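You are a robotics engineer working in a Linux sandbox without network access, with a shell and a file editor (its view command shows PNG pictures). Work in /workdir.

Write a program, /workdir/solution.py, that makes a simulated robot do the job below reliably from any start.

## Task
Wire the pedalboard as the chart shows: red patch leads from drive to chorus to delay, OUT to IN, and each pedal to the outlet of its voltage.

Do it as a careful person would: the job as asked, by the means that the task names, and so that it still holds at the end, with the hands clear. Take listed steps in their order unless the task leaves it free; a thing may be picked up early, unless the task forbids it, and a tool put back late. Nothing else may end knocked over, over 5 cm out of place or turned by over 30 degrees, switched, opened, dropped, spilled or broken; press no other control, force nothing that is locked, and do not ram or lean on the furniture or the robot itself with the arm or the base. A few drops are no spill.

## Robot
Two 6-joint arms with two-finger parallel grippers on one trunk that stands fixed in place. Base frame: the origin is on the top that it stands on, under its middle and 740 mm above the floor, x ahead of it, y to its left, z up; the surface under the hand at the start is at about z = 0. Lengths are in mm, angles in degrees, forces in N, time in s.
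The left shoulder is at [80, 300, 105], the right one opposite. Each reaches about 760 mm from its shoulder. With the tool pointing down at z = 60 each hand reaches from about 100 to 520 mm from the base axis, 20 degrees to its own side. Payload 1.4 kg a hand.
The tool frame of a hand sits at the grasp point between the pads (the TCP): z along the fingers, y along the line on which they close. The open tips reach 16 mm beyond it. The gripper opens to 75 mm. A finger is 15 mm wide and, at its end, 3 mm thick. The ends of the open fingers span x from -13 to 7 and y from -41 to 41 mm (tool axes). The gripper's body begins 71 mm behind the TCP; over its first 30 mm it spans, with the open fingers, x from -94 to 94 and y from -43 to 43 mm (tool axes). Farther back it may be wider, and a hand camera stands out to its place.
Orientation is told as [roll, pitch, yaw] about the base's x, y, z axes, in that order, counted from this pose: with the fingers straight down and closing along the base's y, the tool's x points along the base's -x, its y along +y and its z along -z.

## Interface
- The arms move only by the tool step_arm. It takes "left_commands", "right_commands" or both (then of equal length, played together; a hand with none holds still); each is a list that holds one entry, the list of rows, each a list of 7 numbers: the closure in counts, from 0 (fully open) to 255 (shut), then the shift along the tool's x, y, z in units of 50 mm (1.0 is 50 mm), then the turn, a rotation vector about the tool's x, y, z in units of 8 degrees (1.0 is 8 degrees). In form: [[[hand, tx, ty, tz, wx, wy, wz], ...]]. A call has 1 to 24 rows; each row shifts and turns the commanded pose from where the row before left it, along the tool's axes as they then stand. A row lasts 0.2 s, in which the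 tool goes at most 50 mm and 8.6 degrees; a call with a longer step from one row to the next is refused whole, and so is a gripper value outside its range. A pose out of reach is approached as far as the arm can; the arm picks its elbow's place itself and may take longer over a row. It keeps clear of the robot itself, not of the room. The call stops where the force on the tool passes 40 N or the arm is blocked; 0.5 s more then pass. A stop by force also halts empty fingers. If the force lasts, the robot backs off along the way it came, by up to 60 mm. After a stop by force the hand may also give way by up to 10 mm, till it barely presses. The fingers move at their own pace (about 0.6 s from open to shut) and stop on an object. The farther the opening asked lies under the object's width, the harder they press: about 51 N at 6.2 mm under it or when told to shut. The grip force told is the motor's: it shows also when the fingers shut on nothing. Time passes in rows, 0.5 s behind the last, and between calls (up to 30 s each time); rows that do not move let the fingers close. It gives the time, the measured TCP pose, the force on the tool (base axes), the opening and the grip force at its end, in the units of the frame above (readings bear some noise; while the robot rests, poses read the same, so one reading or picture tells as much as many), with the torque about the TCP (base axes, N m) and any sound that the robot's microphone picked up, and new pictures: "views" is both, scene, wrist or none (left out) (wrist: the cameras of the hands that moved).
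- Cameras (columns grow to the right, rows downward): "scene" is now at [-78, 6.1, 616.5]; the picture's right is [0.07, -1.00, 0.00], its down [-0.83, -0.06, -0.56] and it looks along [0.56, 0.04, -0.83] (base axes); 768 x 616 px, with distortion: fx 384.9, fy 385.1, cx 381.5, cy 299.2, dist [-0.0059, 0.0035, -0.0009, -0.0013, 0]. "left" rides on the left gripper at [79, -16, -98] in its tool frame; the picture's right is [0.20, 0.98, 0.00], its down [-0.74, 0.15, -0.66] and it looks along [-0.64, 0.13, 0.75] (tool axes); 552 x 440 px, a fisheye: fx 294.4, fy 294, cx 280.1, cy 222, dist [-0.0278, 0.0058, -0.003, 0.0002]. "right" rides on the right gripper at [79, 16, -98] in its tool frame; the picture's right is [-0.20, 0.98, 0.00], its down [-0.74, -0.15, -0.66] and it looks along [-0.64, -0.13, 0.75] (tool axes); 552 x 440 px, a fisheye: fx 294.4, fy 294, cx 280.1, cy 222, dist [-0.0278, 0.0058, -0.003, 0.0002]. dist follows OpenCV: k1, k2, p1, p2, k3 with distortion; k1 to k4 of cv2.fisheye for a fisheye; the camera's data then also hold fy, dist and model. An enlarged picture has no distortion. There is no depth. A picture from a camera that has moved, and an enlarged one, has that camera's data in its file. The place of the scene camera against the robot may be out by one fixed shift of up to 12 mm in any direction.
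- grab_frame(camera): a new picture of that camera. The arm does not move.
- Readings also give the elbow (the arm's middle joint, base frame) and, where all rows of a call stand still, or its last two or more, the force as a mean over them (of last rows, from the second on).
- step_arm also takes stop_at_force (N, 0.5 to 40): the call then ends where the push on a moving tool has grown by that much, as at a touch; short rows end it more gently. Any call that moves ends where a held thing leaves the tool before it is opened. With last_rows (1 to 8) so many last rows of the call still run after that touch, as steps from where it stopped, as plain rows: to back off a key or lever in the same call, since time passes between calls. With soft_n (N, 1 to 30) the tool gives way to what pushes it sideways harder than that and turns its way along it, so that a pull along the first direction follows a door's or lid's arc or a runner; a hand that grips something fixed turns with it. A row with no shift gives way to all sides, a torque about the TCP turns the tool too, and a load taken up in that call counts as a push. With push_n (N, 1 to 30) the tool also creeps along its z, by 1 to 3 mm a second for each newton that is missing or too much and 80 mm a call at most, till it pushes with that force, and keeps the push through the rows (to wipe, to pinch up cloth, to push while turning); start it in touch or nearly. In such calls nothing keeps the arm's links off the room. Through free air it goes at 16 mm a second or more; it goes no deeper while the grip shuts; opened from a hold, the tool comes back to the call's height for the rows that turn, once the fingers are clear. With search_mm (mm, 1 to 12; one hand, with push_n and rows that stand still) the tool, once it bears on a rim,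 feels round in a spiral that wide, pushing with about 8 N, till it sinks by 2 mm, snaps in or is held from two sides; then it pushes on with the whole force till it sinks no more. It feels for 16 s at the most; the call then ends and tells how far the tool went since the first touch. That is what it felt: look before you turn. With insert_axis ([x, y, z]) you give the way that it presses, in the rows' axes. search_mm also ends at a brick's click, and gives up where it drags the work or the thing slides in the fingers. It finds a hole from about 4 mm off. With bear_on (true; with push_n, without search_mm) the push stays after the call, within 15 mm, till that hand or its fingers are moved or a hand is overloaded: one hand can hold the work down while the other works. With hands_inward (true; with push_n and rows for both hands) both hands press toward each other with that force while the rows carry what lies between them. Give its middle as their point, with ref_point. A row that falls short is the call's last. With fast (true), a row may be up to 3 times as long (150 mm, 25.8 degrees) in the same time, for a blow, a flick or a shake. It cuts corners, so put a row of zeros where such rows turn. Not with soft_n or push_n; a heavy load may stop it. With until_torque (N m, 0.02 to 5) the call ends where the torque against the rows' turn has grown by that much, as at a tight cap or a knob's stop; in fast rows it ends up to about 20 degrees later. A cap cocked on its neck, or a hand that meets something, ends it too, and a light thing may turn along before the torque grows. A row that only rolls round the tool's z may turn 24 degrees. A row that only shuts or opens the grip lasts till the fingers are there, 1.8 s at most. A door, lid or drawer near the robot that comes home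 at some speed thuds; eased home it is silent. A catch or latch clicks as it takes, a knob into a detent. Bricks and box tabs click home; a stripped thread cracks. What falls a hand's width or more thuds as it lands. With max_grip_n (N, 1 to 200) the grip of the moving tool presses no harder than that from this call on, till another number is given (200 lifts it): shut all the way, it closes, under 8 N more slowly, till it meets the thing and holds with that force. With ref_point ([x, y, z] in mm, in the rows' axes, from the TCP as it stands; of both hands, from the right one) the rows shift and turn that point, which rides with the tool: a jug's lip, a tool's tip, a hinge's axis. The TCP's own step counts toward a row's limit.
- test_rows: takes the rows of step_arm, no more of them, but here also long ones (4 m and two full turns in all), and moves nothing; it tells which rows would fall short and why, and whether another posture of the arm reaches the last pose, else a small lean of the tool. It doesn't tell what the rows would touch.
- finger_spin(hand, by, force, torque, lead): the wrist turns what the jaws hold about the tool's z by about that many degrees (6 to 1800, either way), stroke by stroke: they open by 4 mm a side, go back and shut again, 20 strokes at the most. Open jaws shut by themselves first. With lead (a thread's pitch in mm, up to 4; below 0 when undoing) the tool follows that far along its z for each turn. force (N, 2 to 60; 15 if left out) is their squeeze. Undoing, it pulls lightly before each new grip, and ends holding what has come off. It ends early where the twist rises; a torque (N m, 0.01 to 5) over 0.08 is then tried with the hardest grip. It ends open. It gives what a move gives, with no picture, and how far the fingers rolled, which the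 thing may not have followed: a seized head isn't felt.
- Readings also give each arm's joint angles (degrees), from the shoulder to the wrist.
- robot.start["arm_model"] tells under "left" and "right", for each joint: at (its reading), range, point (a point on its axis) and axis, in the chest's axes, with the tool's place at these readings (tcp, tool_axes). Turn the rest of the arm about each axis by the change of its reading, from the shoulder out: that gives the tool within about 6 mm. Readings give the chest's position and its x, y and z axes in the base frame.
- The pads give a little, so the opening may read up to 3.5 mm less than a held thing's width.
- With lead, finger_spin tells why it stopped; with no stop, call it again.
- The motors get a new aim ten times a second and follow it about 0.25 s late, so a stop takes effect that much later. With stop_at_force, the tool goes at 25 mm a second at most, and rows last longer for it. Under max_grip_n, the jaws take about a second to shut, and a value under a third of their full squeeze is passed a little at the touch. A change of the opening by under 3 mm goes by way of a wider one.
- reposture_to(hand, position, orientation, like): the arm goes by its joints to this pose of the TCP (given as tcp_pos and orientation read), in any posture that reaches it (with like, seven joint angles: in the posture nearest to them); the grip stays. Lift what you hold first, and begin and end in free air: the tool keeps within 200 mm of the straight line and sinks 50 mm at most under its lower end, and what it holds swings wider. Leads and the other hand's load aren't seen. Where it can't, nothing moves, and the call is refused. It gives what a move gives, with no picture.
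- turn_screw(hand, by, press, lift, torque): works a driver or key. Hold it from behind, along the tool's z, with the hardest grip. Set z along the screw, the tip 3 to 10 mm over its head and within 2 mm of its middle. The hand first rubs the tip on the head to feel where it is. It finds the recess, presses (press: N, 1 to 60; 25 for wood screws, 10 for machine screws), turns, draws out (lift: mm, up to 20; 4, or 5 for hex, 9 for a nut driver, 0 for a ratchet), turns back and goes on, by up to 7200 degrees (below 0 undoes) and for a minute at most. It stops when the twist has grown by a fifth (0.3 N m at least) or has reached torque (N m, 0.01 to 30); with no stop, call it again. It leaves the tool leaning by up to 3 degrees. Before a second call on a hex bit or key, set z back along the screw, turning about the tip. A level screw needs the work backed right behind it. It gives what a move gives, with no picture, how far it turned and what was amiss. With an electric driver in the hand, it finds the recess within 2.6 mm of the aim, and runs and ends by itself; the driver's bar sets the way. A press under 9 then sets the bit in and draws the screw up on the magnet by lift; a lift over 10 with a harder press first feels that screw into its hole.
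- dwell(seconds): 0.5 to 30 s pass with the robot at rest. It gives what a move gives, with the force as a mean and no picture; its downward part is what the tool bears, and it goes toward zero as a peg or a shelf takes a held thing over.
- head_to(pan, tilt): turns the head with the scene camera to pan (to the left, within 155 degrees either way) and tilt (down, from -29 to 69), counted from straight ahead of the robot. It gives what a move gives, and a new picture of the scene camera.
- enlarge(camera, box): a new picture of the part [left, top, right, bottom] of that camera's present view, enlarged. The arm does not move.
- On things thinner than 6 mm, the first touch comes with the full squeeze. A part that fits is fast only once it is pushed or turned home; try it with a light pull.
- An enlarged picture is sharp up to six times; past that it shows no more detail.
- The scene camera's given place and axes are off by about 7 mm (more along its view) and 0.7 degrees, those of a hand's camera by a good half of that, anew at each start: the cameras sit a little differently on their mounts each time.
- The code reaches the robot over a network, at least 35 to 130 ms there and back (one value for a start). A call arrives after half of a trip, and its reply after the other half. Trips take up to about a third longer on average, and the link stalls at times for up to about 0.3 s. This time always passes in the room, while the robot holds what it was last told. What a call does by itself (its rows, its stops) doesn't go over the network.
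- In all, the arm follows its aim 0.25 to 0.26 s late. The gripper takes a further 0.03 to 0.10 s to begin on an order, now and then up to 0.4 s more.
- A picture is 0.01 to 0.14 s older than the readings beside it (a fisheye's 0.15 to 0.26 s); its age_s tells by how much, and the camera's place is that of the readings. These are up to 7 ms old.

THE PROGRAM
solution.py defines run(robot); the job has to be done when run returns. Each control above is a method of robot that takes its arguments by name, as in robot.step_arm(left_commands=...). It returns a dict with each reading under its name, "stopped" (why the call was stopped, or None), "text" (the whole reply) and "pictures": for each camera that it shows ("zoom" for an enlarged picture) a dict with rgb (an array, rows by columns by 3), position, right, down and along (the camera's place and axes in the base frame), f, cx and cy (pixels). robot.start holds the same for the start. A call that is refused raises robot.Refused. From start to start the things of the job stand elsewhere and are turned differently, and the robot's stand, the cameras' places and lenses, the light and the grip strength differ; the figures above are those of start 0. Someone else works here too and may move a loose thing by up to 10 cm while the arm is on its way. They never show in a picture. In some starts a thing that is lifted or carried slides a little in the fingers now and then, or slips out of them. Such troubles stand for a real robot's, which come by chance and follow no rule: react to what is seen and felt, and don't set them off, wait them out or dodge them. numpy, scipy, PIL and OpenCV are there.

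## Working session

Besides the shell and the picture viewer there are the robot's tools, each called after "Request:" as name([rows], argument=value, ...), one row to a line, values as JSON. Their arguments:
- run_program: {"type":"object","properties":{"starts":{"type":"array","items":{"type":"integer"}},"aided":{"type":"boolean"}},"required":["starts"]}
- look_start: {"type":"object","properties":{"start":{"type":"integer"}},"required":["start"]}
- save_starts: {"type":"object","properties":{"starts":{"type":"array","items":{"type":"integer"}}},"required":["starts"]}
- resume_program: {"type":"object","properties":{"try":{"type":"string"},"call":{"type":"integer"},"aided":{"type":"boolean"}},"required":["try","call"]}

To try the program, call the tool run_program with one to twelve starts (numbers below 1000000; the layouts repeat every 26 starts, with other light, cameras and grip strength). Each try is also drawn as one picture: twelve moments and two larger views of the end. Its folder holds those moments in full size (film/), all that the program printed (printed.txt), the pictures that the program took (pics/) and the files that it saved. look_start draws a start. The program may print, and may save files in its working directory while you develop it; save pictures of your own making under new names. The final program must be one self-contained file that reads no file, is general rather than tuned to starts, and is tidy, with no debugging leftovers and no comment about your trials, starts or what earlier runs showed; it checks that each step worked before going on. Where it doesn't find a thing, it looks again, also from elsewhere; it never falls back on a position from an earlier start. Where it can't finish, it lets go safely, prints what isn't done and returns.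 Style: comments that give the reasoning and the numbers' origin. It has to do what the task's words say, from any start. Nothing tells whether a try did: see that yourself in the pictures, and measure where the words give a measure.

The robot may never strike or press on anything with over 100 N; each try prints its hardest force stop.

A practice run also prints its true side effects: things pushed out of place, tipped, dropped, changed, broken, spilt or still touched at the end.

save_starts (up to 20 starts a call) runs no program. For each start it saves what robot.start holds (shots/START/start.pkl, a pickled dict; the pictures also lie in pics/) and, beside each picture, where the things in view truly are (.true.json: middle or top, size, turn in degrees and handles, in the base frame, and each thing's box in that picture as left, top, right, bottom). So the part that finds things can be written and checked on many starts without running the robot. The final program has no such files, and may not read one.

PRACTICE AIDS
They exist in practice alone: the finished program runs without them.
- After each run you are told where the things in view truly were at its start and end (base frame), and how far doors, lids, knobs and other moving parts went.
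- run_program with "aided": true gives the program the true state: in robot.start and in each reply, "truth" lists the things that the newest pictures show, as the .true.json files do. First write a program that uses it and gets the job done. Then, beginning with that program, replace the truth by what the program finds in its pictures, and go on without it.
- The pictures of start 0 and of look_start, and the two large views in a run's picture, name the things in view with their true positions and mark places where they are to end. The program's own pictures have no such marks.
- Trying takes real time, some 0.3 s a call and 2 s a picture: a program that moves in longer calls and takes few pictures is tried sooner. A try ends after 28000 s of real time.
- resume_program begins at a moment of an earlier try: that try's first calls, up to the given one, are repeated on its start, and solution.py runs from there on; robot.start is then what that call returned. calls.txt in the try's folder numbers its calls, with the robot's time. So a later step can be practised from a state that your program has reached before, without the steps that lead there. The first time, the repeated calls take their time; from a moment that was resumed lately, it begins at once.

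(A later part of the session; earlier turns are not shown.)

```bash
cd /workdir && wc -l src/*.py && cat src/10_view.py src/20_board.py
```

```text
   132 src/10_view.py
   166 src/20_board.py
   278 src/30_arm.py
   148 src/40_plug.py
   261 src/50_table.py
   202 src/60_bench.py
   304 src/70_hand.py
   231 src/80_plan.py
   265 src/90_job.py
  1987 total
import itertools

import cv2
import numpy as np
from scipy.optimize import least_squares
from scipy.spatial.transform import Rotation

X, Y, Z = np.eye(3)


def unit(v):
    return v / (np.linalg.norm(v, axis=-1, keepdims=True) + 1e-12)


def turn(rotvec_deg):
    return Rotation.from_rotvec(np.array(rotvec_deg, float), degrees=True).as_matrix()


def about(axis, degrees):
    return turn(np.multiply.outer(degrees, axis))


def turn_of(R):
    return Rotation.from_matrix(R).as_rotvec(degrees=True)


class Pose:
    """A rigid placement, or a stack of them: R holds the axes as columns, p the origin."""

    def __init__(self, R=np.eye(3), p=np.zeros(3)):
        self.R, self.p = np.array(R, float), np.array(p, float)

    def __matmul__(self, other):
        return Pose(self.R @ other.R, (self.R @ other.p[..., None])[..., 0] + self.p)

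    def __call__(self, points):
        return np.asarray(points, float) @ self.R.T + self.p

    def inv(self):
        return Pose(self.R.T, -self.R.T @ self.p)

    def nudged(self, d):
        """Shifted by d[:3] mm and turned about its own origin by d[3:] degrees (outer axes)."""
        return Pose(turn(d[3:]) @ self.R, self.p + d[:3])

    def shifted(self, d):
        return Pose(self.R, self.p + d)

    def minus(self, other):
        return np.r_[self.p - other.p, turn_of(self.R @ other.R.T)]


class View:
    """A picture with its lens, and the camera's pose: as told by the robot, and as believed."""

    def __init__(self, pic):
        self.rgb = np.asarray(pic["rgb"], np.float32)
        self.f, self.fy = pic["f"], pic.get("fy", pic["f"])
        self.cx, self.cy = pic["cx"], pic["cy"]
        self.dist, self.fisheye = pic.get("dist"), pic.get("model") == "fisheye"
        axes = np.array([pic["right"], pic["down"], pic["along"]]).T
        self.told = Pose(Rotation.from_matrix(axes).as_matrix(), pic["position"])
        self.pose = self.told

    def lens(self, c):
        """Pixels of points given in the camera's axes."""
        x, y, z, d = c[..., 0], c[..., 1], c[..., 2], self.dist
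        if self.fisheye:
            r = np.hypot(x, y) + 1e-9
            t = np.arctan2(r, z)
            t2 = t * t
            k = t * (1 + t2 * (d[0] + t2 * (d[1] + t2 * (d[2] + t2 * d[3])))) / r
            x, y = x * k, y * k
        else:
            z = np.maximum(z, 1e-3)
            x, y = x / z, y / z
            if d is not None:
                r2 = x * x + y * y
                k = 1 + r2 * (d[0] + r2 * (d[1] + r2 * d[4]))
                x, y = (x * k + 2 * d[2] * x * y + d[3] * (r2 + 2 * x * x),
                        y * k + 2 * d[3] * x * y + d[2] * (r2 + 2 * y * y))
        return np.stack([self.f * x + self.cx, self.fy * y + self.cy], -1)

    def pixels(self, points, pose=None):
        return self.lens((pose or self.pose).inv()(points))

    def inside(self, px, margin=0):
        h, w = self.rgb.shape[:2]
        u, v = px[..., 0], px[..., 1]
        ok = (u >= margin) & (u <= w - 1 - margin) & (v >= margin) & (v <= h - 1 - margin)
        if self.fisheye:                          # the corners beyond the image circle are black
            ok &= np.hypot(u - self.cx, v - self.cy) < 0.97 * self.f - margin
        return ok

    def sample(self, points, image=None):
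        """The picture's values at a 2-D grid of points; NaN where it doesn't reach."""
        px = self.pixels(points).astype(np.float32)
        out = cv2.remap(self.rgb if image is None else image, px[..., 0], px[..., 1], cv2.INTER_LINEAR)
        out[~self.inside(px)] = np.nan
        return out


def enlarged(robot, camera, view, centre, size):
    """A new, enlarged picture of the pixels around `centre` in a camera's view, with that view's pose."""
    full = np.array(view.rgb.shape[1::-1])
    size = np.minimum(size, full)
    corner = np.clip(centre - size / 2, 0, full - size)
    zoom = View(robot.enlarge(camera=camera, box=[int(v) for v in (*corner, *(corner + size))])["pictures"]["zoom"])
    zoom.pose = view.pose
    return zoom


def grid(centre, a, b, half_a, half_b, step):
    """Points of a flat patch: columns run along a, rows along b."""
    u = np.arange(-round(half_a / step), round(half_a / step) + 1) * step
    v = np.arange(-round(half_b / step), round(half_b / step) + 1) * step
    return np.asarray(centre, float) + u[None, :, None] * a + v[:, None, None] * b


def peak(score):
    """Highest value of a 2-D map, and its place (column, row) from the middle, between pixels."""
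    r, c = np.unravel_index(np.argmax(score), score.shape)
    h, w = score.shape
    if not (0 < r < h - 1 and 0 < c < w - 1):
        return -1.0, np.zeros(2)

    def vertex(a, b, c_):
        return 0.5 * (a - c_) / min(a - 2 * b + c_, -1e-9)
    return score[r, c], np.array([c - (w - 1) / 2 + vertex(*score[r, c - 1:c + 2]),
                                  r - (h - 1) / 2 + vertex(*score[r - 1:r + 2, c])])


# ---------------------------------------------------------------------------------------------
# The pedalboard. All work is planned in its frame: the origin is on the table under the middle
# of the boxes' front plane, x runs into the sockets, y to the left, z up. The sizes are the
# product's, measured in enlarged pictures against its overall length of 502 mm.
# ---------------------------------------------------------------------------------------------
DECK = 25.0                                       # top of the board under the boxes
BOARD = (-13, -253, 0), (140, 253, DECK + 3)      # its corners, with the cheeks at its ends
SOCKET_Z = 39.0
#         name      middle y  half width  depth  top   socket pitch
BOXES = {"drive": (187.0, 47.0, 114.0, 63.0, 30.0),
         "chorus": (69.0, 47.0, 114.0, 63.0, 30.0),
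         "delay": (-49.0, 47.0, 114.0, 63.0, 30.0),
         "supply": (-177.0, 56.0, 80.0, 63.0, 36.0)}
PEDALS = ("drive", "chorus", "delay")
IN, POWER, OUT = 0, 1, 2                          # a pedal's sockets from left to right
SOCKETS = {(name, k): np.array([0.0, y + (1 - k) * pitch, SOCKET_Z])
           for name, (y, _, _, _, pitch) in BOXES.items() for k in range(3)}
MOUTH = np.array([0.0, 0.2, 0.45])                # a socket's axis, against where its dark disc shows
STEP = 0.25                                       # mm per pixel of a rectified patch


def colour_maps(rgb):
    """How yellow, blue and green each pixel is (0 to 1), whatever the light's cast."""
    r, g, b = np.moveaxis(rgb + 4, -1, 0)
    top = rgb.max(-1)
    yellow = np.clip((0.34 - b / r) / 0.1, 0, 1) * (g > 0.5 * r) * (g < 1.1 * r) * (top > 50)
    blue = np.clip((b / r - 1.35) / 0.3, 0, 1) * (b > g) * (top > 50)
    green = np.clip((g / np.maximum(r, b) - 1.15) / 0.15, 0, 1) * (top > 40)
    return np.stack([yellow, blue, green]).astype(np.float32)


def colour_model():
    """Points on the pedals and just around them, the colour map (index) to read at each, and a
    weight: above zero where that colour should show, below zero where it should not."""
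    model = []
    for kind, name in enumerate(PEDALS):
        y, half, depth, top, _ = BOXES[name]
        for dy in np.linspace(2 - half, half - 2, 9):
            for x, z, w in ((0, DECK + 2, 1), (0, DECK + 7, 1), (0, DECK - 2, -1), (0, DECK - 7, -1),
                            (0, top - 17, 1), (22, top, 0.5), (depth - 5, top, 0.5), (depth + 5, top, -0.5)):
                model.append((x, y + dy, z, kind, w))
        for side in (-1, 1):
            for z in (DECK + 2, DECK + 5, DECK + 8):
                model += [(0, y + side * (half + dy), z, kind, -np.sign(dy)) for dy in (-6, -2, 2, 6)]
    model = np.array(model)
    return model[:, :3], model[:, 3].astype(int), model[:, 4] / model[:, 4].clip(0).sum()


def find_board(view):
    """The board's frame in the frame of the view's pose, to about 10 mm: the place on the table
    where a yellow, a blue and a green box stand side by side. None if there is none. The search
    ends with the arms' reach, short of where the chart shows the same three colours."""
    step, best = 4.0, (0.5, None)
    for yaw in range(-30, 31, 6):
        axes = turn(yaw * Z)
        plane = grid([420, 0, BOXES["drive"][3]], axes[:, 1], axes[:, 0], 640, 200, step)
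        maps = colour_maps(np.nan_to_num(view.sample(plane)))
        fits = []
        for name, colour in zip(PEDALS, maps):    # a box of that colour, with less of it all round
            y, half, depth = np.array(BOXES[name][:3]) / step
            inner = cv2.blur(colour, (int(2 * half), int(depth)))
            outer = cv2.blur(colour, (int(2 * half) + 10, int(depth) + 10))
            fits.append(np.roll(2 * inner - outer, (-round(depth / 2 - 4), -round(y)), (0, 1)).clip(0))
        score = np.prod(fits, 0) ** (1 / 3)
        at = np.unravel_index(score.argmax(), score.shape)
        if score[at] > best[0]:
            best = score[at], Pose(axes, plane[at] * [1, 1, 0])
    return best[1]


def coarse_register(view, sigma):
    """Move the camera's pose till the coloured boxes fall on their colours (a cross-entropy
    search). Returns the share of the model's points that then agree."""
    maps = np.stack([cv2.GaussianBlur(m, (0, 0), 1.2) for m in colour_maps(view.rgb)])
    points, kinds, weight = colour_model()
    rng, sigma = np.random.default_rng(0), np.array(sigma, float)
    mean, cov = np.zeros(6), np.diag(sigma ** 2)
    for _ in range(18):
        d = rng.multivariate_normal(mean, cov, 500)
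        px = view.lens((points - (view.pose.p + d[:, None, :3])) @ (turn(d[:, 3:]) @ view.pose.R))
        ok = view.inside(px)
        u, v = np.moveaxis(np.rint(px * ok[..., None]).astype(int), -1, 0)
        agree = (maps[kinds, v, u] * ok) @ weight
        best = d[np.argsort(0.004 * ((d / sigma) ** 2).sum(1) - agree)[:50]]
        mean, cov = best.mean(0), 1.3 * np.cov(best.T) + np.diag((0.02 * sigma) ** 2)
    view.pose = view.pose.nudged(mean)
    return agree.max()


def hole_template():
    """A socket as it looks from the front: a dark disc of about 6.5 mm in a bright face."""
    r = np.linalg.norm(grid(np.zeros(3), Y, Z, 6.5, 6.5, STEP), axis=-1)
    return cv2.GaussianBlur((r > 3.2).astype(np.float32), (0, 0), 0.4 / STEP)


class Mark:
    """A flat patch of the board with a known look, which a camera can find again."""

    def __init__(self, centre, a, b, look, socket=None):
        self.centre, self.a, self.b, self.look, self.socket = np.array(centre, float), a, b, look, socket

    def find(self, view, reach, image):
        """Where the patch shows in the picture (pixel), looking up to reach mm around."""
        h, w = self.look.shape
        patch = view.sample(grid(self.centre, self.a, self.b, (w // 2) * STEP + reach,
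                                 (h // 2) * STEP + reach, STEP), image)
        if np.isnan(patch).mean() > 0.25:
            return None
        patch[np.isnan(patch)] = np.nanmedian(patch)
        value, shift = peak(cv2.matchTemplate(patch, self.look, cv2.TM_CCOEFF_NORMED))
        if value < 0.8:
            return None
        return view.pixels(self.centre + STEP * (shift[0] * self.a + shift[1] * self.b))


HOLES = [Mark(p - 0.5 * X, Y, Z, hole_template(), key) for key, p in SOCKETS.items()]   # rims stand proud


def tones(view):
    """One grey picture for holes and one for print. Holes are dark in the strongest colour
    channel; the print is white or black, which stands out best in red on every box."""
    return np.ascontiguousarray(view.rgb.max(-1)), np.ascontiguousarray(view.rgb[..., 0])


def register(views, marks, sigma, reaches=(6, 2.5)):
    """Refine the common pose of pictures from one camera place by the marks that they show.
    The believed pose counts as a weak measurement. Returns the marks found, and their pixels."""
    start, found = views[0].pose, []
    images = [tones(v) for v in views]
    d = np.zeros(6)
    for reach in reaches:
        found = [(v, m, px) for v, (holes, ink) in zip(views, images) for m in marks
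                 for px in [m.find(v, reach, holes if m.socket else ink)] if px is not None]
        if len(found) < 3:
            break

        def misses(d_):                           # in mm at the mark's distance
            pose = start.nudged(d_)
            return np.array([(v.pixels(m.centre, pose) - px) * np.linalg.norm(m.centre - pose.p) / v.f
                             for v, m, px in found])
        for scale in (5, 1.5):                    # marks are good to about 0.2 mm
            d = least_squares(lambda d_: np.r_[misses(d_).ravel() / 0.2, d_ / sigma], d,
                              loss="cauchy", f_scale=scale).x
        found = [f for f, miss in zip(found, misses(d)) if np.linalg.norm(miss) < 0.9]
        for v in views:
            v.pose = start.nudged(d)
    return found


def print_marks(views):
    """The printed labels as the scene camera shows them now, to be found by the hand cameras.
    They stay in sight when the sockets are filled."""
    spots = []
    for (name, _), p in SOCKETS.items():
        spots.append(((0, p[1], SOCKET_Z + 17.5), Y, Z, 13, 5.5))
        spots.append(((11.0, p[1], BOXES[name][3]), Y, X, 13, 7))
    marks = []
    for centre, a, b, half_a, half_b in spots:
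        for view in views:
            look = view.sample(grid(centre, a, b, half_a, half_b, STEP), tones(view)[1])
            if not np.isnan(look).any():
                marks.append(Mark(centre, a, b, cv2.GaussianBlur(look, (0, 0), 0.55 / STEP)))
                break
    return marks
```

```bash
cd /workdir && cat src/30_arm.py src/40_plug.py
```

```text
# ---------------------------------------------------------------------------------------------
# The arms
# ---------------------------------------------------------------------------------------------
JOINTS = [0, 1, 3, 4, 5, 6]                       # the third of the seven readings is no joint
UPRIGHT = np.array([0, 0, 0, 0, 90, 0.0])
DOWN = np.diag([-1.0, 1.0, -1.0])                 # the tool's axes at orientation [0, 0, 0]
OPEN = 75.0
STIFFNESS = np.array([80, 80, 80, 10, 10, 10.0])  # N m per radian: read torque against the joints' lag
# Balls round the fingers, the gripper and its camera (x, y, z in tool axes, radius). With the
# shapes in Arm.room they are fitted to what test_rows tells of the robot's body, to within 10 mm.
HULL = np.array([(0, 0, -31, 39), (-47, 0, -88, 65), (85, 0, -99, 22.0)])


class Setback(Exception):
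    """A step didn't work. The hand lets go safely, and the job goes on from a fresh look."""


def tool_pose(p, yaw=0.0, pitch=0.0, roll=0.0):
    """The tool heading along yaw, its fingers pitched that way, and rolled about that heading."""
    return Pose(about(Z, yaw) @ about(X, roll) @ about(Y, -pitch) @ DOWN, p)


class Chain:
    """An arm's kinematics from robot.start["arm_model"], in the base frame: a swing about the
    upright, three pitch joints, and a wrist whose last two axes meet."""

    def __init__(self, start, side):
        model, chest = start["arm_model"][side], np.array(start["chest position"])
        self.rest, self.limits = np.array(model["at"])[JOINTS], np.array(model["range"])[JOINTS]
        self.points, self.axes = np.array(model["point"])[JOINTS] + chest, unit(np.array(model["axis"])[JOINTS])
        self.tool = Pose(np.array(model["tool_axes"]).T, model["tcp"] + chest)
        # Stretched upright, the arm lies in one plane with all axes along the base's. That rids
        # the model of its rounding, so that the closed solution below is exact.
        tool, axes, points = self.frames(UPRIGHT)
        points[:, 1] = tool.p[1] = points[0, 1]
        self.rest, self.axes, self.points, self.tool = UPRIGHT, np.round(axes), points, Pose(np.round(tool.R), tool.p)
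        wrist = np.r_[points[5, :2], points[4, 2]]
        self.wrist = self.tool.inv()(wrist)
        self.links = np.diff([*points[:4], wrist], axis=0) @ [1, 0, 1j]          # as complex numbers in that plane
        self.limits[2, 0] = np.angle(self.links[2] / self.links[1], deg=True) + 10      # never quite straight

    def frames(self, q):
        """The tool's pose, and each joint's axis and a point on it."""
        R, t, axes, points = np.eye(3), np.zeros(3), [], []
        for axis, point, step in zip(self.axes, self.points, turn(self.axes * (q - self.rest)[:, None])):
            axes.append(R @ axis)
            points.append(R @ point + t)
            t, R = t + R @ (point - step @ point), R @ step
        return Pose(R, t) @ self.tool, np.array(axes), np.array(points)

    def pose(self, q):
        return self.frames(q)[0]

    def solve(self, goal):
        """Joint angles for a pose, or for a stack of poses. Too far off, the arm points that way."""
        foot, upper, fore, hand = self.links
        x, y, z = np.moveaxis(goal.R @ self.wrist + goal.p - self.points[0], -1, 0)
        swing = np.arctan2(y, x)
        R = about(Z, -np.degrees(swing)) @ goal.R @ self.tool.R.T
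        pitch = np.arctan2(R[..., 0, 2], R[..., 2, 2]) % (2 * np.pi)
        span = np.hypot(x, y) + 1j * z - foot - hand * np.exp(-1j * pitch)
        bend = (abs(span) ** 2 - abs(upper) ** 2 - abs(fore) ** 2) / (2 * abs(upper * fore))
        elbow = np.arccos(np.clip(bend, -1, 1)) + np.angle(fore / upper)
        shoulder = np.angle((upper + fore * np.exp(-1j * elbow)) / span)
        q = np.stack([swing, shoulder, elbow, pitch - shoulder - elbow, -np.arcsin(R[..., 1, 2].clip(-1, 1)),
                      np.arctan2(R[..., 1, 0], R[..., 1, 1])], -1)
        return UPRIGHT + np.degrees(q) * self.axes.sum(1)

    def slack(self, q):
        """Degrees left to the nearest joint limit."""
        return np.minimum(q - self.limits[:, 0], self.limits[:, 1] - q).min(-1)


class Arm:
    """One arm, moved in the board's frame.

    The readings are those of the motors, so the true pose is modelled as the read joints plus an
    offset each, on a base that stands a little off; every sight of the board refines both.
    Friction lets each joint rest up to `lag` degrees behind its command, so commands lead by
    that much in the direction of travel."""

    def __init__(self, robot, side):
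        self.robot, self.side, self.base, self.other = robot, side, Pose(), None
        self.chain = Chain(robot.start, side)
        self.lag = np.array([0.35, 0.82, 0.87, 0.6, 0.58, 0.5])        # both refined by every free move
        self.bias = np.array([0, -0.25, -0.08, -0.1, 0, 0])
        self.errors = np.zeros(9)                 # six joint offsets, then the base's shift
        self.sights = []
        self.opening, self.holding, self.parked, self.adrift = OPEN, False, False, False
        self.take(robot.start)
        self.restart()
        self.lens = View(robot.start["pictures"][side])
        self.mount = self.read.inv() @ self.lens.told

    def restart(self):
        self.command, self.aim = self.read, self.q
        self.lead = self.load = self.trim = np.zeros(6)

    def take(self, reply):
        """Note a reply's readings. Joints come from the pose, which is told more finely."""
        get = lambda name: np.array(reply[f"{self.side}_{name}"], float)
        self.read = Pose(Rotation.from_euler("xyz", get("orientation"), degrees=True).as_matrix() @ DOWN,
                         get("tcp_pos"))
        self.q = self.chain.solve(self.read)
        self.gap, self.force = float(get("finger_gap")), self.base.R @ get("force")
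        self.reply = reply

    def pose_at(self, q, errors=None):
        errors = self.errors if errors is None else errors
        return self.base @ self.chain.pose(q + errors[:6]).shifted(errors[6:])

    @property
    def pose(self):
        return self.pose_at(self.q)

    def joints_for(self, pose):
        """The readings at which the tool truly has this pose."""
        return self.chain.solve((self.base.inv() @ pose).shifted(-self.errors[6:])) - self.errors[:6]

    def room(self, pose):
        """How far the hand is from the head's post, the shoulders and the plinth."""
        tool = self.base.inv() @ pose
        x, y, z = np.moveaxis(HULL[:, :3] @ np.swapaxes(tool.R, -1, -2) + tool.p[..., None, :], -1, 0)
        shoulder = np.hypot(np.hypot(x - 76, np.abs(y) - 300), np.maximum(z - 104, 0))
        return (np.min([np.hypot(x, y) - 21, shoulder - 56, np.maximum(x - 91, z - 62)], 0) - HULL[:, 3]).min(-1)

    def slack(self, pose):
        """Degrees left to the nearest joint limit; room to the robot's body counts in the same way."""
        return np.minimum(self.chain.slack(self.joints_for(pose)), self.room(pose) / 2 + 6)

    def clears(self, tools):
        """Does the robot find no fault with going through these poses, from above the first?"""
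        goals = [self.command] + [self.chain.pose(self.joints_for(tool)) for tool in (tools[0].shifted(50 * Z), *tools)]
        steps = [a.inv() @ b for a, b in zip(goals, goals[1:])]
        rows = [[0, *map(float, step.p / 50), *map(float, turn_of(step.R) / 8)] for step in steps]
        text = self.robot.test_rows(**{self.side + "_commands": [rows]})["text"]
        if "fall short" in text: print("   test", text)
        return "robot's body" not in text

    def learn(self, camera):
        """Refit the errors to all true camera poses seen so far (each good to 1 mm, 0.4 degrees)."""
        self.sights.append((self.q, self.base.inv() @ camera))
        self.refit()

    def refit(self):
        prior = np.array([1, 1, 1, 2, 2, 3, 12, 12, 3.0])

        def misses(errors):
            return np.concatenate([(self.pose_at(q, errors) @ self.mount).minus(self.base @ seen)
                                   / [1, 1, 1, 0.4, 0.4, 0.4] for q, seen in self.sights] + [errors / prior])
        self.errors = least_squares(misses, self.errors, loss="soft_l1", max_nfev=8).x

    def rows_to(self, goal):
        """Rows that take the command to a base-frame pose, within a row's 50 mm and 8.6 degrees."""
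        step = self.command.inv() @ goal
        spin = turn_of(step.R)
        n = int(max(1, np.ceil(np.linalg.norm(step.p) / 49), np.ceil(np.linalg.norm(spin) / 8.5)))
        self.command = goal
        return [[self.closure(), *(turn(spin * k / n).T @ step.p / n / 50), *(spin / n / 8)] for k in range(n)]

    def closure(self):
        return round(255 * (1 - self.opening / OPEN))

    def still(self, n):
        return [[self.closure(), 0, 0, 0, 0, 0, 0]] * n

    def play(self, rows, **options):
        """Run rows, 24 to a call. Returns why the arm stopped early, or None."""
        self.heard = ""
        for k in range(0, len(rows), 24):
            part = [[float(x) for x in row] for row in rows[k:k + 24]]
            reply = self.robot.step_arm(**{self.side + "_commands": [part]}, **options)
            self.take(reply)
            self.heard += str(reply.get("heard", ""))
            if reply["stopped"]:
                for arm in (self, self.other):    # a stop leaves both commands about where the arms are
                    arm.take(reply)
                    arm.restart()
                self.adrift = True
                return reply["stopped"]
            if "out of reach" in reply["text"]:
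                print("   short:", [l for l in reply["text"].split("\n") if "out of reach" in l])
                self.reset_command()
                return "out of reach"
        return None

    def reset_command(self):
        """Rows add up, so a stop or a row that fell short leaves the command off by an unknown
        amount, which grows with the way travelled. Set it anew, to where the arm is."""
        position, orientation, joints = (self.reply[f"{self.side}_{name}"]
                                         for name in ("tcp_pos", "orientation", "joint angles"))
        self.restart()
        try:
            self.take(self.robot.reposture_to(hand=self.side, position=position, orientation=orientation, like=joints))
            self.adrift = False
        except self.robot.Refused as e:
            print("   refused", e)
            self.adrift = True

    def give(self, q, force, point):
        """How far (degrees) the soft joints give when the tool pushes with `force` at `point`."""
        pose, axes, points = self.chain.frames(q)
        return np.degrees(np.cross(axes, pose(point) - points) @ (self.base.R.T @ force) / 1000 / STIFFNESS)

    def rows_through(self, *goals, speed=35.0, push=None):
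        """Rows through poses in straight lines, at `speed` mm a row.
        push: a force and its point (tool axes) that the tool is to exert at the end."""
        path = [self.aim]
        if np.linalg.norm(goals[-1].p - self.pose_at(self.aim).p) > 50:
            self.trim = np.zeros(6)
        least = min(14, self.room(self.pose_at(self.aim)), self.room(goals[-1])) - 1

        def kept_off(pose):                       # the way bends round the robot's body, which is behind it
            return next((p for p in (pose.shifted(d * X) for d in range(0, 150, 3)) if self.room(p) > least), pose)

        for goal in map(kept_off, goals):
            q0, p0 = path[-1], self.pose_at(path[-1]).p
            q1 = self.joints_for(goal)
            if self.chain.slack(q1) < 0:
                raise Setback(f"the {self.side} arm can't reach")
            n = int(max(1, np.ceil(np.linalg.norm(goal.p - p0) / speed), np.ceil(np.abs(q1 - q0).max() / 7)))
            for t in np.arange(1, n + 1) / n:     # turning as the joints would keeps within their limits
                blend = q0 + t * (q1 - q0)
                q = self.joints_for(kept_off(Pose(self.pose_at(blend).R, p0 + t * (goal.p - p0))))
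                path.append(blend if self.chain.slack(q) < 1 else q)
        load = np.zeros(6) if push is None else self.give(path[-1], *push)
        path += [path[-1]] * int(np.abs(load - self.load).max() / 4 + 2 - len(path))
        rows = []
        for before, q, part in zip(path, path[1:], np.linspace(self.load, load, len(path))[1:]):
            self.lead = np.where(np.abs(q - before) > 0.04, np.sign(q - before), self.lead)
            command = np.clip(q + part + self.lead * self.lag + self.bias + self.trim, *(self.chain.limits + [0.7, -0.7]).T)
            rows += self.rows_to(self.chain.pose(command))
        self.aim, self.load, self.parked = path[-1], load, False
        return rows

    def move(self, *goals, speed=35.0, rest=1, free=True):
        """Go through poses and rest for some rows. Where a free move ends tells of the friction."""
        first = self.q
        stopped = self.play(self.rows_through(*goals, speed=speed) + self.still(rest))
        if free and rest and not stopped:
            miss = ((self.aim - first) * self.lead > 0.5) * np.clip(self.aim - self.q, -0.3, 0.3)
            self.lag += 0.15 * miss * self.lead
            self.bias += 0.25 * miss
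        return stopped

    def creep(self, goal, speed=12.0):
        """A short move that starts from where the joints have really come to rest. The friction is
        the same a few millimetres on, so this ends much nearer its goal than a long move does."""
        lag = self.chain.solve(self.command) - self.q - self.load
        self.aim, self.trim = self.q, np.clip(lag - self.lead * self.lag - self.bias, -1.5, 1.5)
        return self.move(goal, speed=speed, free=False)

    def grip(self, opening, **options):
        self.opening = opening
        return self.play(self.still(2), **options)

    def park(self):
        """Up and back over the arm's own base, where it hides nothing from the scene camera."""
        if not self.parked:
            out = 1 if self.side == "left" else -1
            self.move(self.base @ tool_pose([310, 330 * out, 260], 7 * out, 35), speed=48, rest=0)
            self.parked = True
        if self.adrift:
            self.reset_command()

    def view(self):
        """The hand camera's picture, with the pose that the arm's model gives it."""
        view = View(self.robot.grab_frame(camera=self.side)["pictures"][self.side])
        view.pose = self.pose @ self.mount
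        return view

    def zoom(self, points):
        """An enlarged picture of these points, with the pose that the arm's model gives it."""
        self.lens.pose = self.pose @ self.mount
        px = self.lens.pixels(points)
        return enlarged(self.robot, self.side, self.lens, (px.min(0) + px.max(0)) / 2, max(110, np.ptp(px, axis=0).max() + 50))


# ---------------------------------------------------------------------------------------------
# Plugs as the hand cameras see them. A plug's pose has its origin at the tip, and x pointing
# the way it goes in. Sizes in mm, measured in enlarged pictures.
# ---------------------------------------------------------------------------------------------
class Kind:
    def __init__(self, name, pin, pin_radius, body, radius, boot_radii, cable_radius, cable, home, grips, forces):
        self.name, self.pin, self.body, self.radius, self.cable_radius = name, pin, body, radius, cable_radius
        self.back, self.length = pin + body, pin + body + 10.0
        self.home = home                          # how deep its tip goes into a socket
        self.grips, self.forces = grips, forces
        self.cable = cable                        # its length between the boots
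        # radius against distance from the tip: chamfered pin, body, rubber boot
        self.profile = np.array([(0, pin_radius - 1.3), (1.8, pin_radius), (pin, pin_radius), (pin + 0.2, radius),
                                 (self.back - 0.3, radius), (self.back, boot_radii[0]),
                                 (self.length, boot_radii[1]), (self.length + 0.1, cable_radius)])

    def radius_at(self, s):
        return np.interp(s, *self.profile.T, left=0)


PATCH = Kind("patch", 30.0, 3.1, 34.0, 6.85, (4.1, 3.15), 2.3, 268.0, 30.0, (56, 60, 54), (12, 14, 16))
BARREL = Kind("power", 10.0, 2.7, 26.0, 5.4, (3.3, 2.4), 1.7, 520.0, 10.0, (37, 39, 35), (10, 12, 14))
CORNER = np.array([6.0, 0.0, 16.0])               # between the fingertips' corners on the camera's side (tool axes)


def plug_pose(tip, yaw):
    return Pose(about(Z, yaw), tip)


def heading(v):
    return np.degrees(np.arctan2(v[1], v[0]))


def outline(kind, eye):
    """The plug's edges as seen from `eye` (in the plug's axes): points, tangents, and weights."""
    u = unit(eye * [0, 1, 1])
    v = np.cross(X, u)
    ring = lambda a: np.cos(a) * u + np.sin(a) * v
    edges = []
    for (s0, r0), (s1, r1) in zip(kind.profile, kind.profile[1:]):
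        for s in np.arange(s0 + 0.8, s1, 2.0):    # the flanks
            r = r0 + (r1 - r0) * (s - s0) / (s1 - s0)
            for side in (-1, 1):
                edges.append((*(r * ring(side * np.arccos(min(r / (eye @ u), 1))) - s * X), *X, 0.6))
    behind = eye[0] < -kind.length
    for k, arc, weight in ((1, 0, 1.2), (3, 0, 1.0), (4, np.pi, 1.0), (5, 0, 0.7), (6, 0, 0.5)):
        s, r = kind.profile[k]                    # the rims: of each the half that shows as an edge
        for a in arc + (0 if behind else np.pi) + np.linspace(-1.3, 1.3, 13):
            edges.append((*(r * ring(a) - s * X), *ring(a + np.pi / 2), weight))
    edges = np.array(edges)
    ray = edges[:, None, :3] + unit(eye - edges[:, :3])[:, None] * np.arange(0.5, 40, 0.5)[:, None]
    shows = (np.linalg.norm(ray[..., 1:], axis=-1) > kind.radius_at(-ray[..., 0]) - 0.15).all(1)
    return edges[shows, :3], edges[shows, 3:6], edges[shows, 6]


def behind_fingers(points, eye, gap):
    """Which points (tool axes) the fingers hide: each is a wedge that widens away from its tip."""
    ray = points[:, None] + unit(eye - points)[:, None] * np.arange(1, 70, 1.0)[:, None]
    x, y, up = ray[..., 0], np.abs(ray[..., 1]) - gap / 2, CORNER[2] - ray[..., 2]
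    return ((up > 0) & (y > 0) & (y < 3 + 0.4 * up) & (x < CORNER[0] + 0.3 * up) & (x > -1 - 0.75 * up)).any(1)


def edge_maps(rgb, px_per_mm):
    """Strength of edges in eight directions, from 0 to 1; brightness and its changes count little."""
    image = cv2.GaussianBlur(np.log(rgb + 12), (0, 0), max(0.8, 0.12 * px_per_mm))
    gx, gy = (cv2.Sobel(image, cv2.CV_32F, *d) * px_per_mm / 8 for d in ((1, 0), (0, 1)))
    xx, yy, xy = (gx * gx).mean(-1), (gy * gy).mean(-1), (gx * gy).mean(-1)
    maps = []
    for a in np.arange(8) * np.pi / 8:
        c, s = np.cos(a), np.sin(a)
        across = np.sqrt(np.maximum(xx * c * c + 2 * xy * c * s + yy * s * s, 0))
        along = np.sqrt(np.maximum(xx * s * s - 2 * xy * c * s + yy * c * c, 0))
        g = np.maximum(across - along, 0)
        maps.append(g / (g + 0.3))
    return np.array(maps, np.float32)


def fit_plug(view, kind, guess, sigma, tool, gap):
    """The plug's pose that lays its outline on the picture's edges, searched around a guess.
    sigma: the guess's spread along the plug's x, y, z (mm) and in rise and heading (degrees).
    Returns the pose and the mean edge strength along the outline."""
    px_per_mm = view.f / np.linalg.norm(guess.p - view.pose.p)
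    sharp = edge_maps(view.rgb, px_per_mm)
    widened = {mm: np.array([cv2.GaussianBlur(cv2.dilate(m, np.ones((2 * round(mm * px_per_mm / 2) + 1,) * 2)),
                                              (0, 0), mm * px_per_mm / 2) for m in sharp]) for mm in (2.4, 1.0, 0.4)}
    pivot = -(kind.pin + kind.body / 2) * X
    rng, sigma = np.random.default_rng(0), np.array(sigma, float)

    def placed(d):
        R = turn(np.c_[np.zeros(len(d)), -d[:, 3], d[:, 4]])
        return guess.R @ R, guess(pivot + d[:, :3] - R @ pivot)

    def search(mean, cov, maps, count, rounds):
        R, p = placed(mean[None])
        pose = Pose(R[0], p[0])
        points, tangents, weight = outline(kind, pose.inv()(view.pose.p))
        weight = weight * ~behind_fingers((tool.inv() @ pose)(points), tool.inv()(view.pose.p), gap)
        way = view.pixels(pose(points + 0.1 * tangents)) - view.pixels(pose(points))
        bins = np.rint(np.arctan2(way[:, 0], -way[:, 1]) / (np.pi / 8)).astype(int) % 8
        for _ in range(rounds):
            d = rng.multivariate_normal(mean, cov, count)
            R, p = placed(d)
            px = view.pixels(points @ R.transpose(0, 2, 1) + p[:, None])
            ok = view.inside(px)
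            u, v = np.moveaxis(np.rint(px * ok[..., None]).astype(int), -1, 0)
            strength = (maps[bins, v, u] * ok) @ weight / max(weight.sum(), 1)
            score = strength - 0.004 * ((d / sigma) ** 2).sum(1)
            order = np.argsort(-score)[:25]
            mean, cov = d[order].mean(0), 1.5 * np.cov(d[order].T) + np.diag((0.015 * sigma) ** 2)
        return score[order[0]], strength[order[0]], mean, cov

    results = []
    for slide in (0, -1, 1, -2, 2):               # rims can be taken for one another, so start at several places
        mean, cov = slide * 0.8 * sigma * [1, 0, 0, 0, 0], np.diag((sigma * [0.5, 1, 1, 1, 1]) ** 2)
        for maps, count, rounds in ((widened[2.4], 700, 2 * (sigma[1] > 2)), (widened[1.0], 700, 3), (widened[0.4], 300, 3), (sharp, 200, 5)):
            if rounds:
                score, strength, mean, cov = search(mean, cov, maps, count, rounds)
        results.append((score, strength, mean))
    _, strength, mean = max(results, key=lambda r: r[0])
    R, p = placed(mean[None])
    return Pose(R[0], p[0]), strength


def fingertip_shift(view, gap):
    """How far the fingertips show from where they should be, in a picture whose pose is in tool
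    axes; their known distance gives the depth. None if they aren't seen against a plain ground."""
    tips = []
    for side in (-1, 1):
        centre = CORNER + side * (gap / 2 + 1.5) * Y      # a tip is 3 mm thick
        out = unit(np.cross(Y, centre - view.pose.p))
        points = grid(centre, Y, out * np.sign(out[2]), 11, 11, 0.1)
        image = np.nan_to_num(view.sample(points).max(-1))
        dark = image < (np.percentile(image[:30], 5) + np.median(image[-80:])) / 2
        labels = cv2.connectedComponents(dark.astype(np.uint8))[1]
        if not dark[0].any():
            return None
        rows, cols = np.nonzero(labels == np.bincount(labels[0][dark[0]]).argmax())
        end = cols[(rows > rows.max() - 12) & (rows < rows.max() - 4)]
        if rows.max() > len(image) - 5 or not len(end) or np.ptp(end) > 45:
            return None
        tips.append(points[rows.max(), 0] + 0.1 * end.mean() * Y)
    span = tips[1] - tips[0]
    shift = view.pose.p + (np.mean(tips, 0) - view.pose.p) * (gap + 3) / np.linalg.norm(span) - CORNER
    return shift if np.hypot(span[0], span[2]) < 2 and np.linalg.norm(shift) < 14 else None
```

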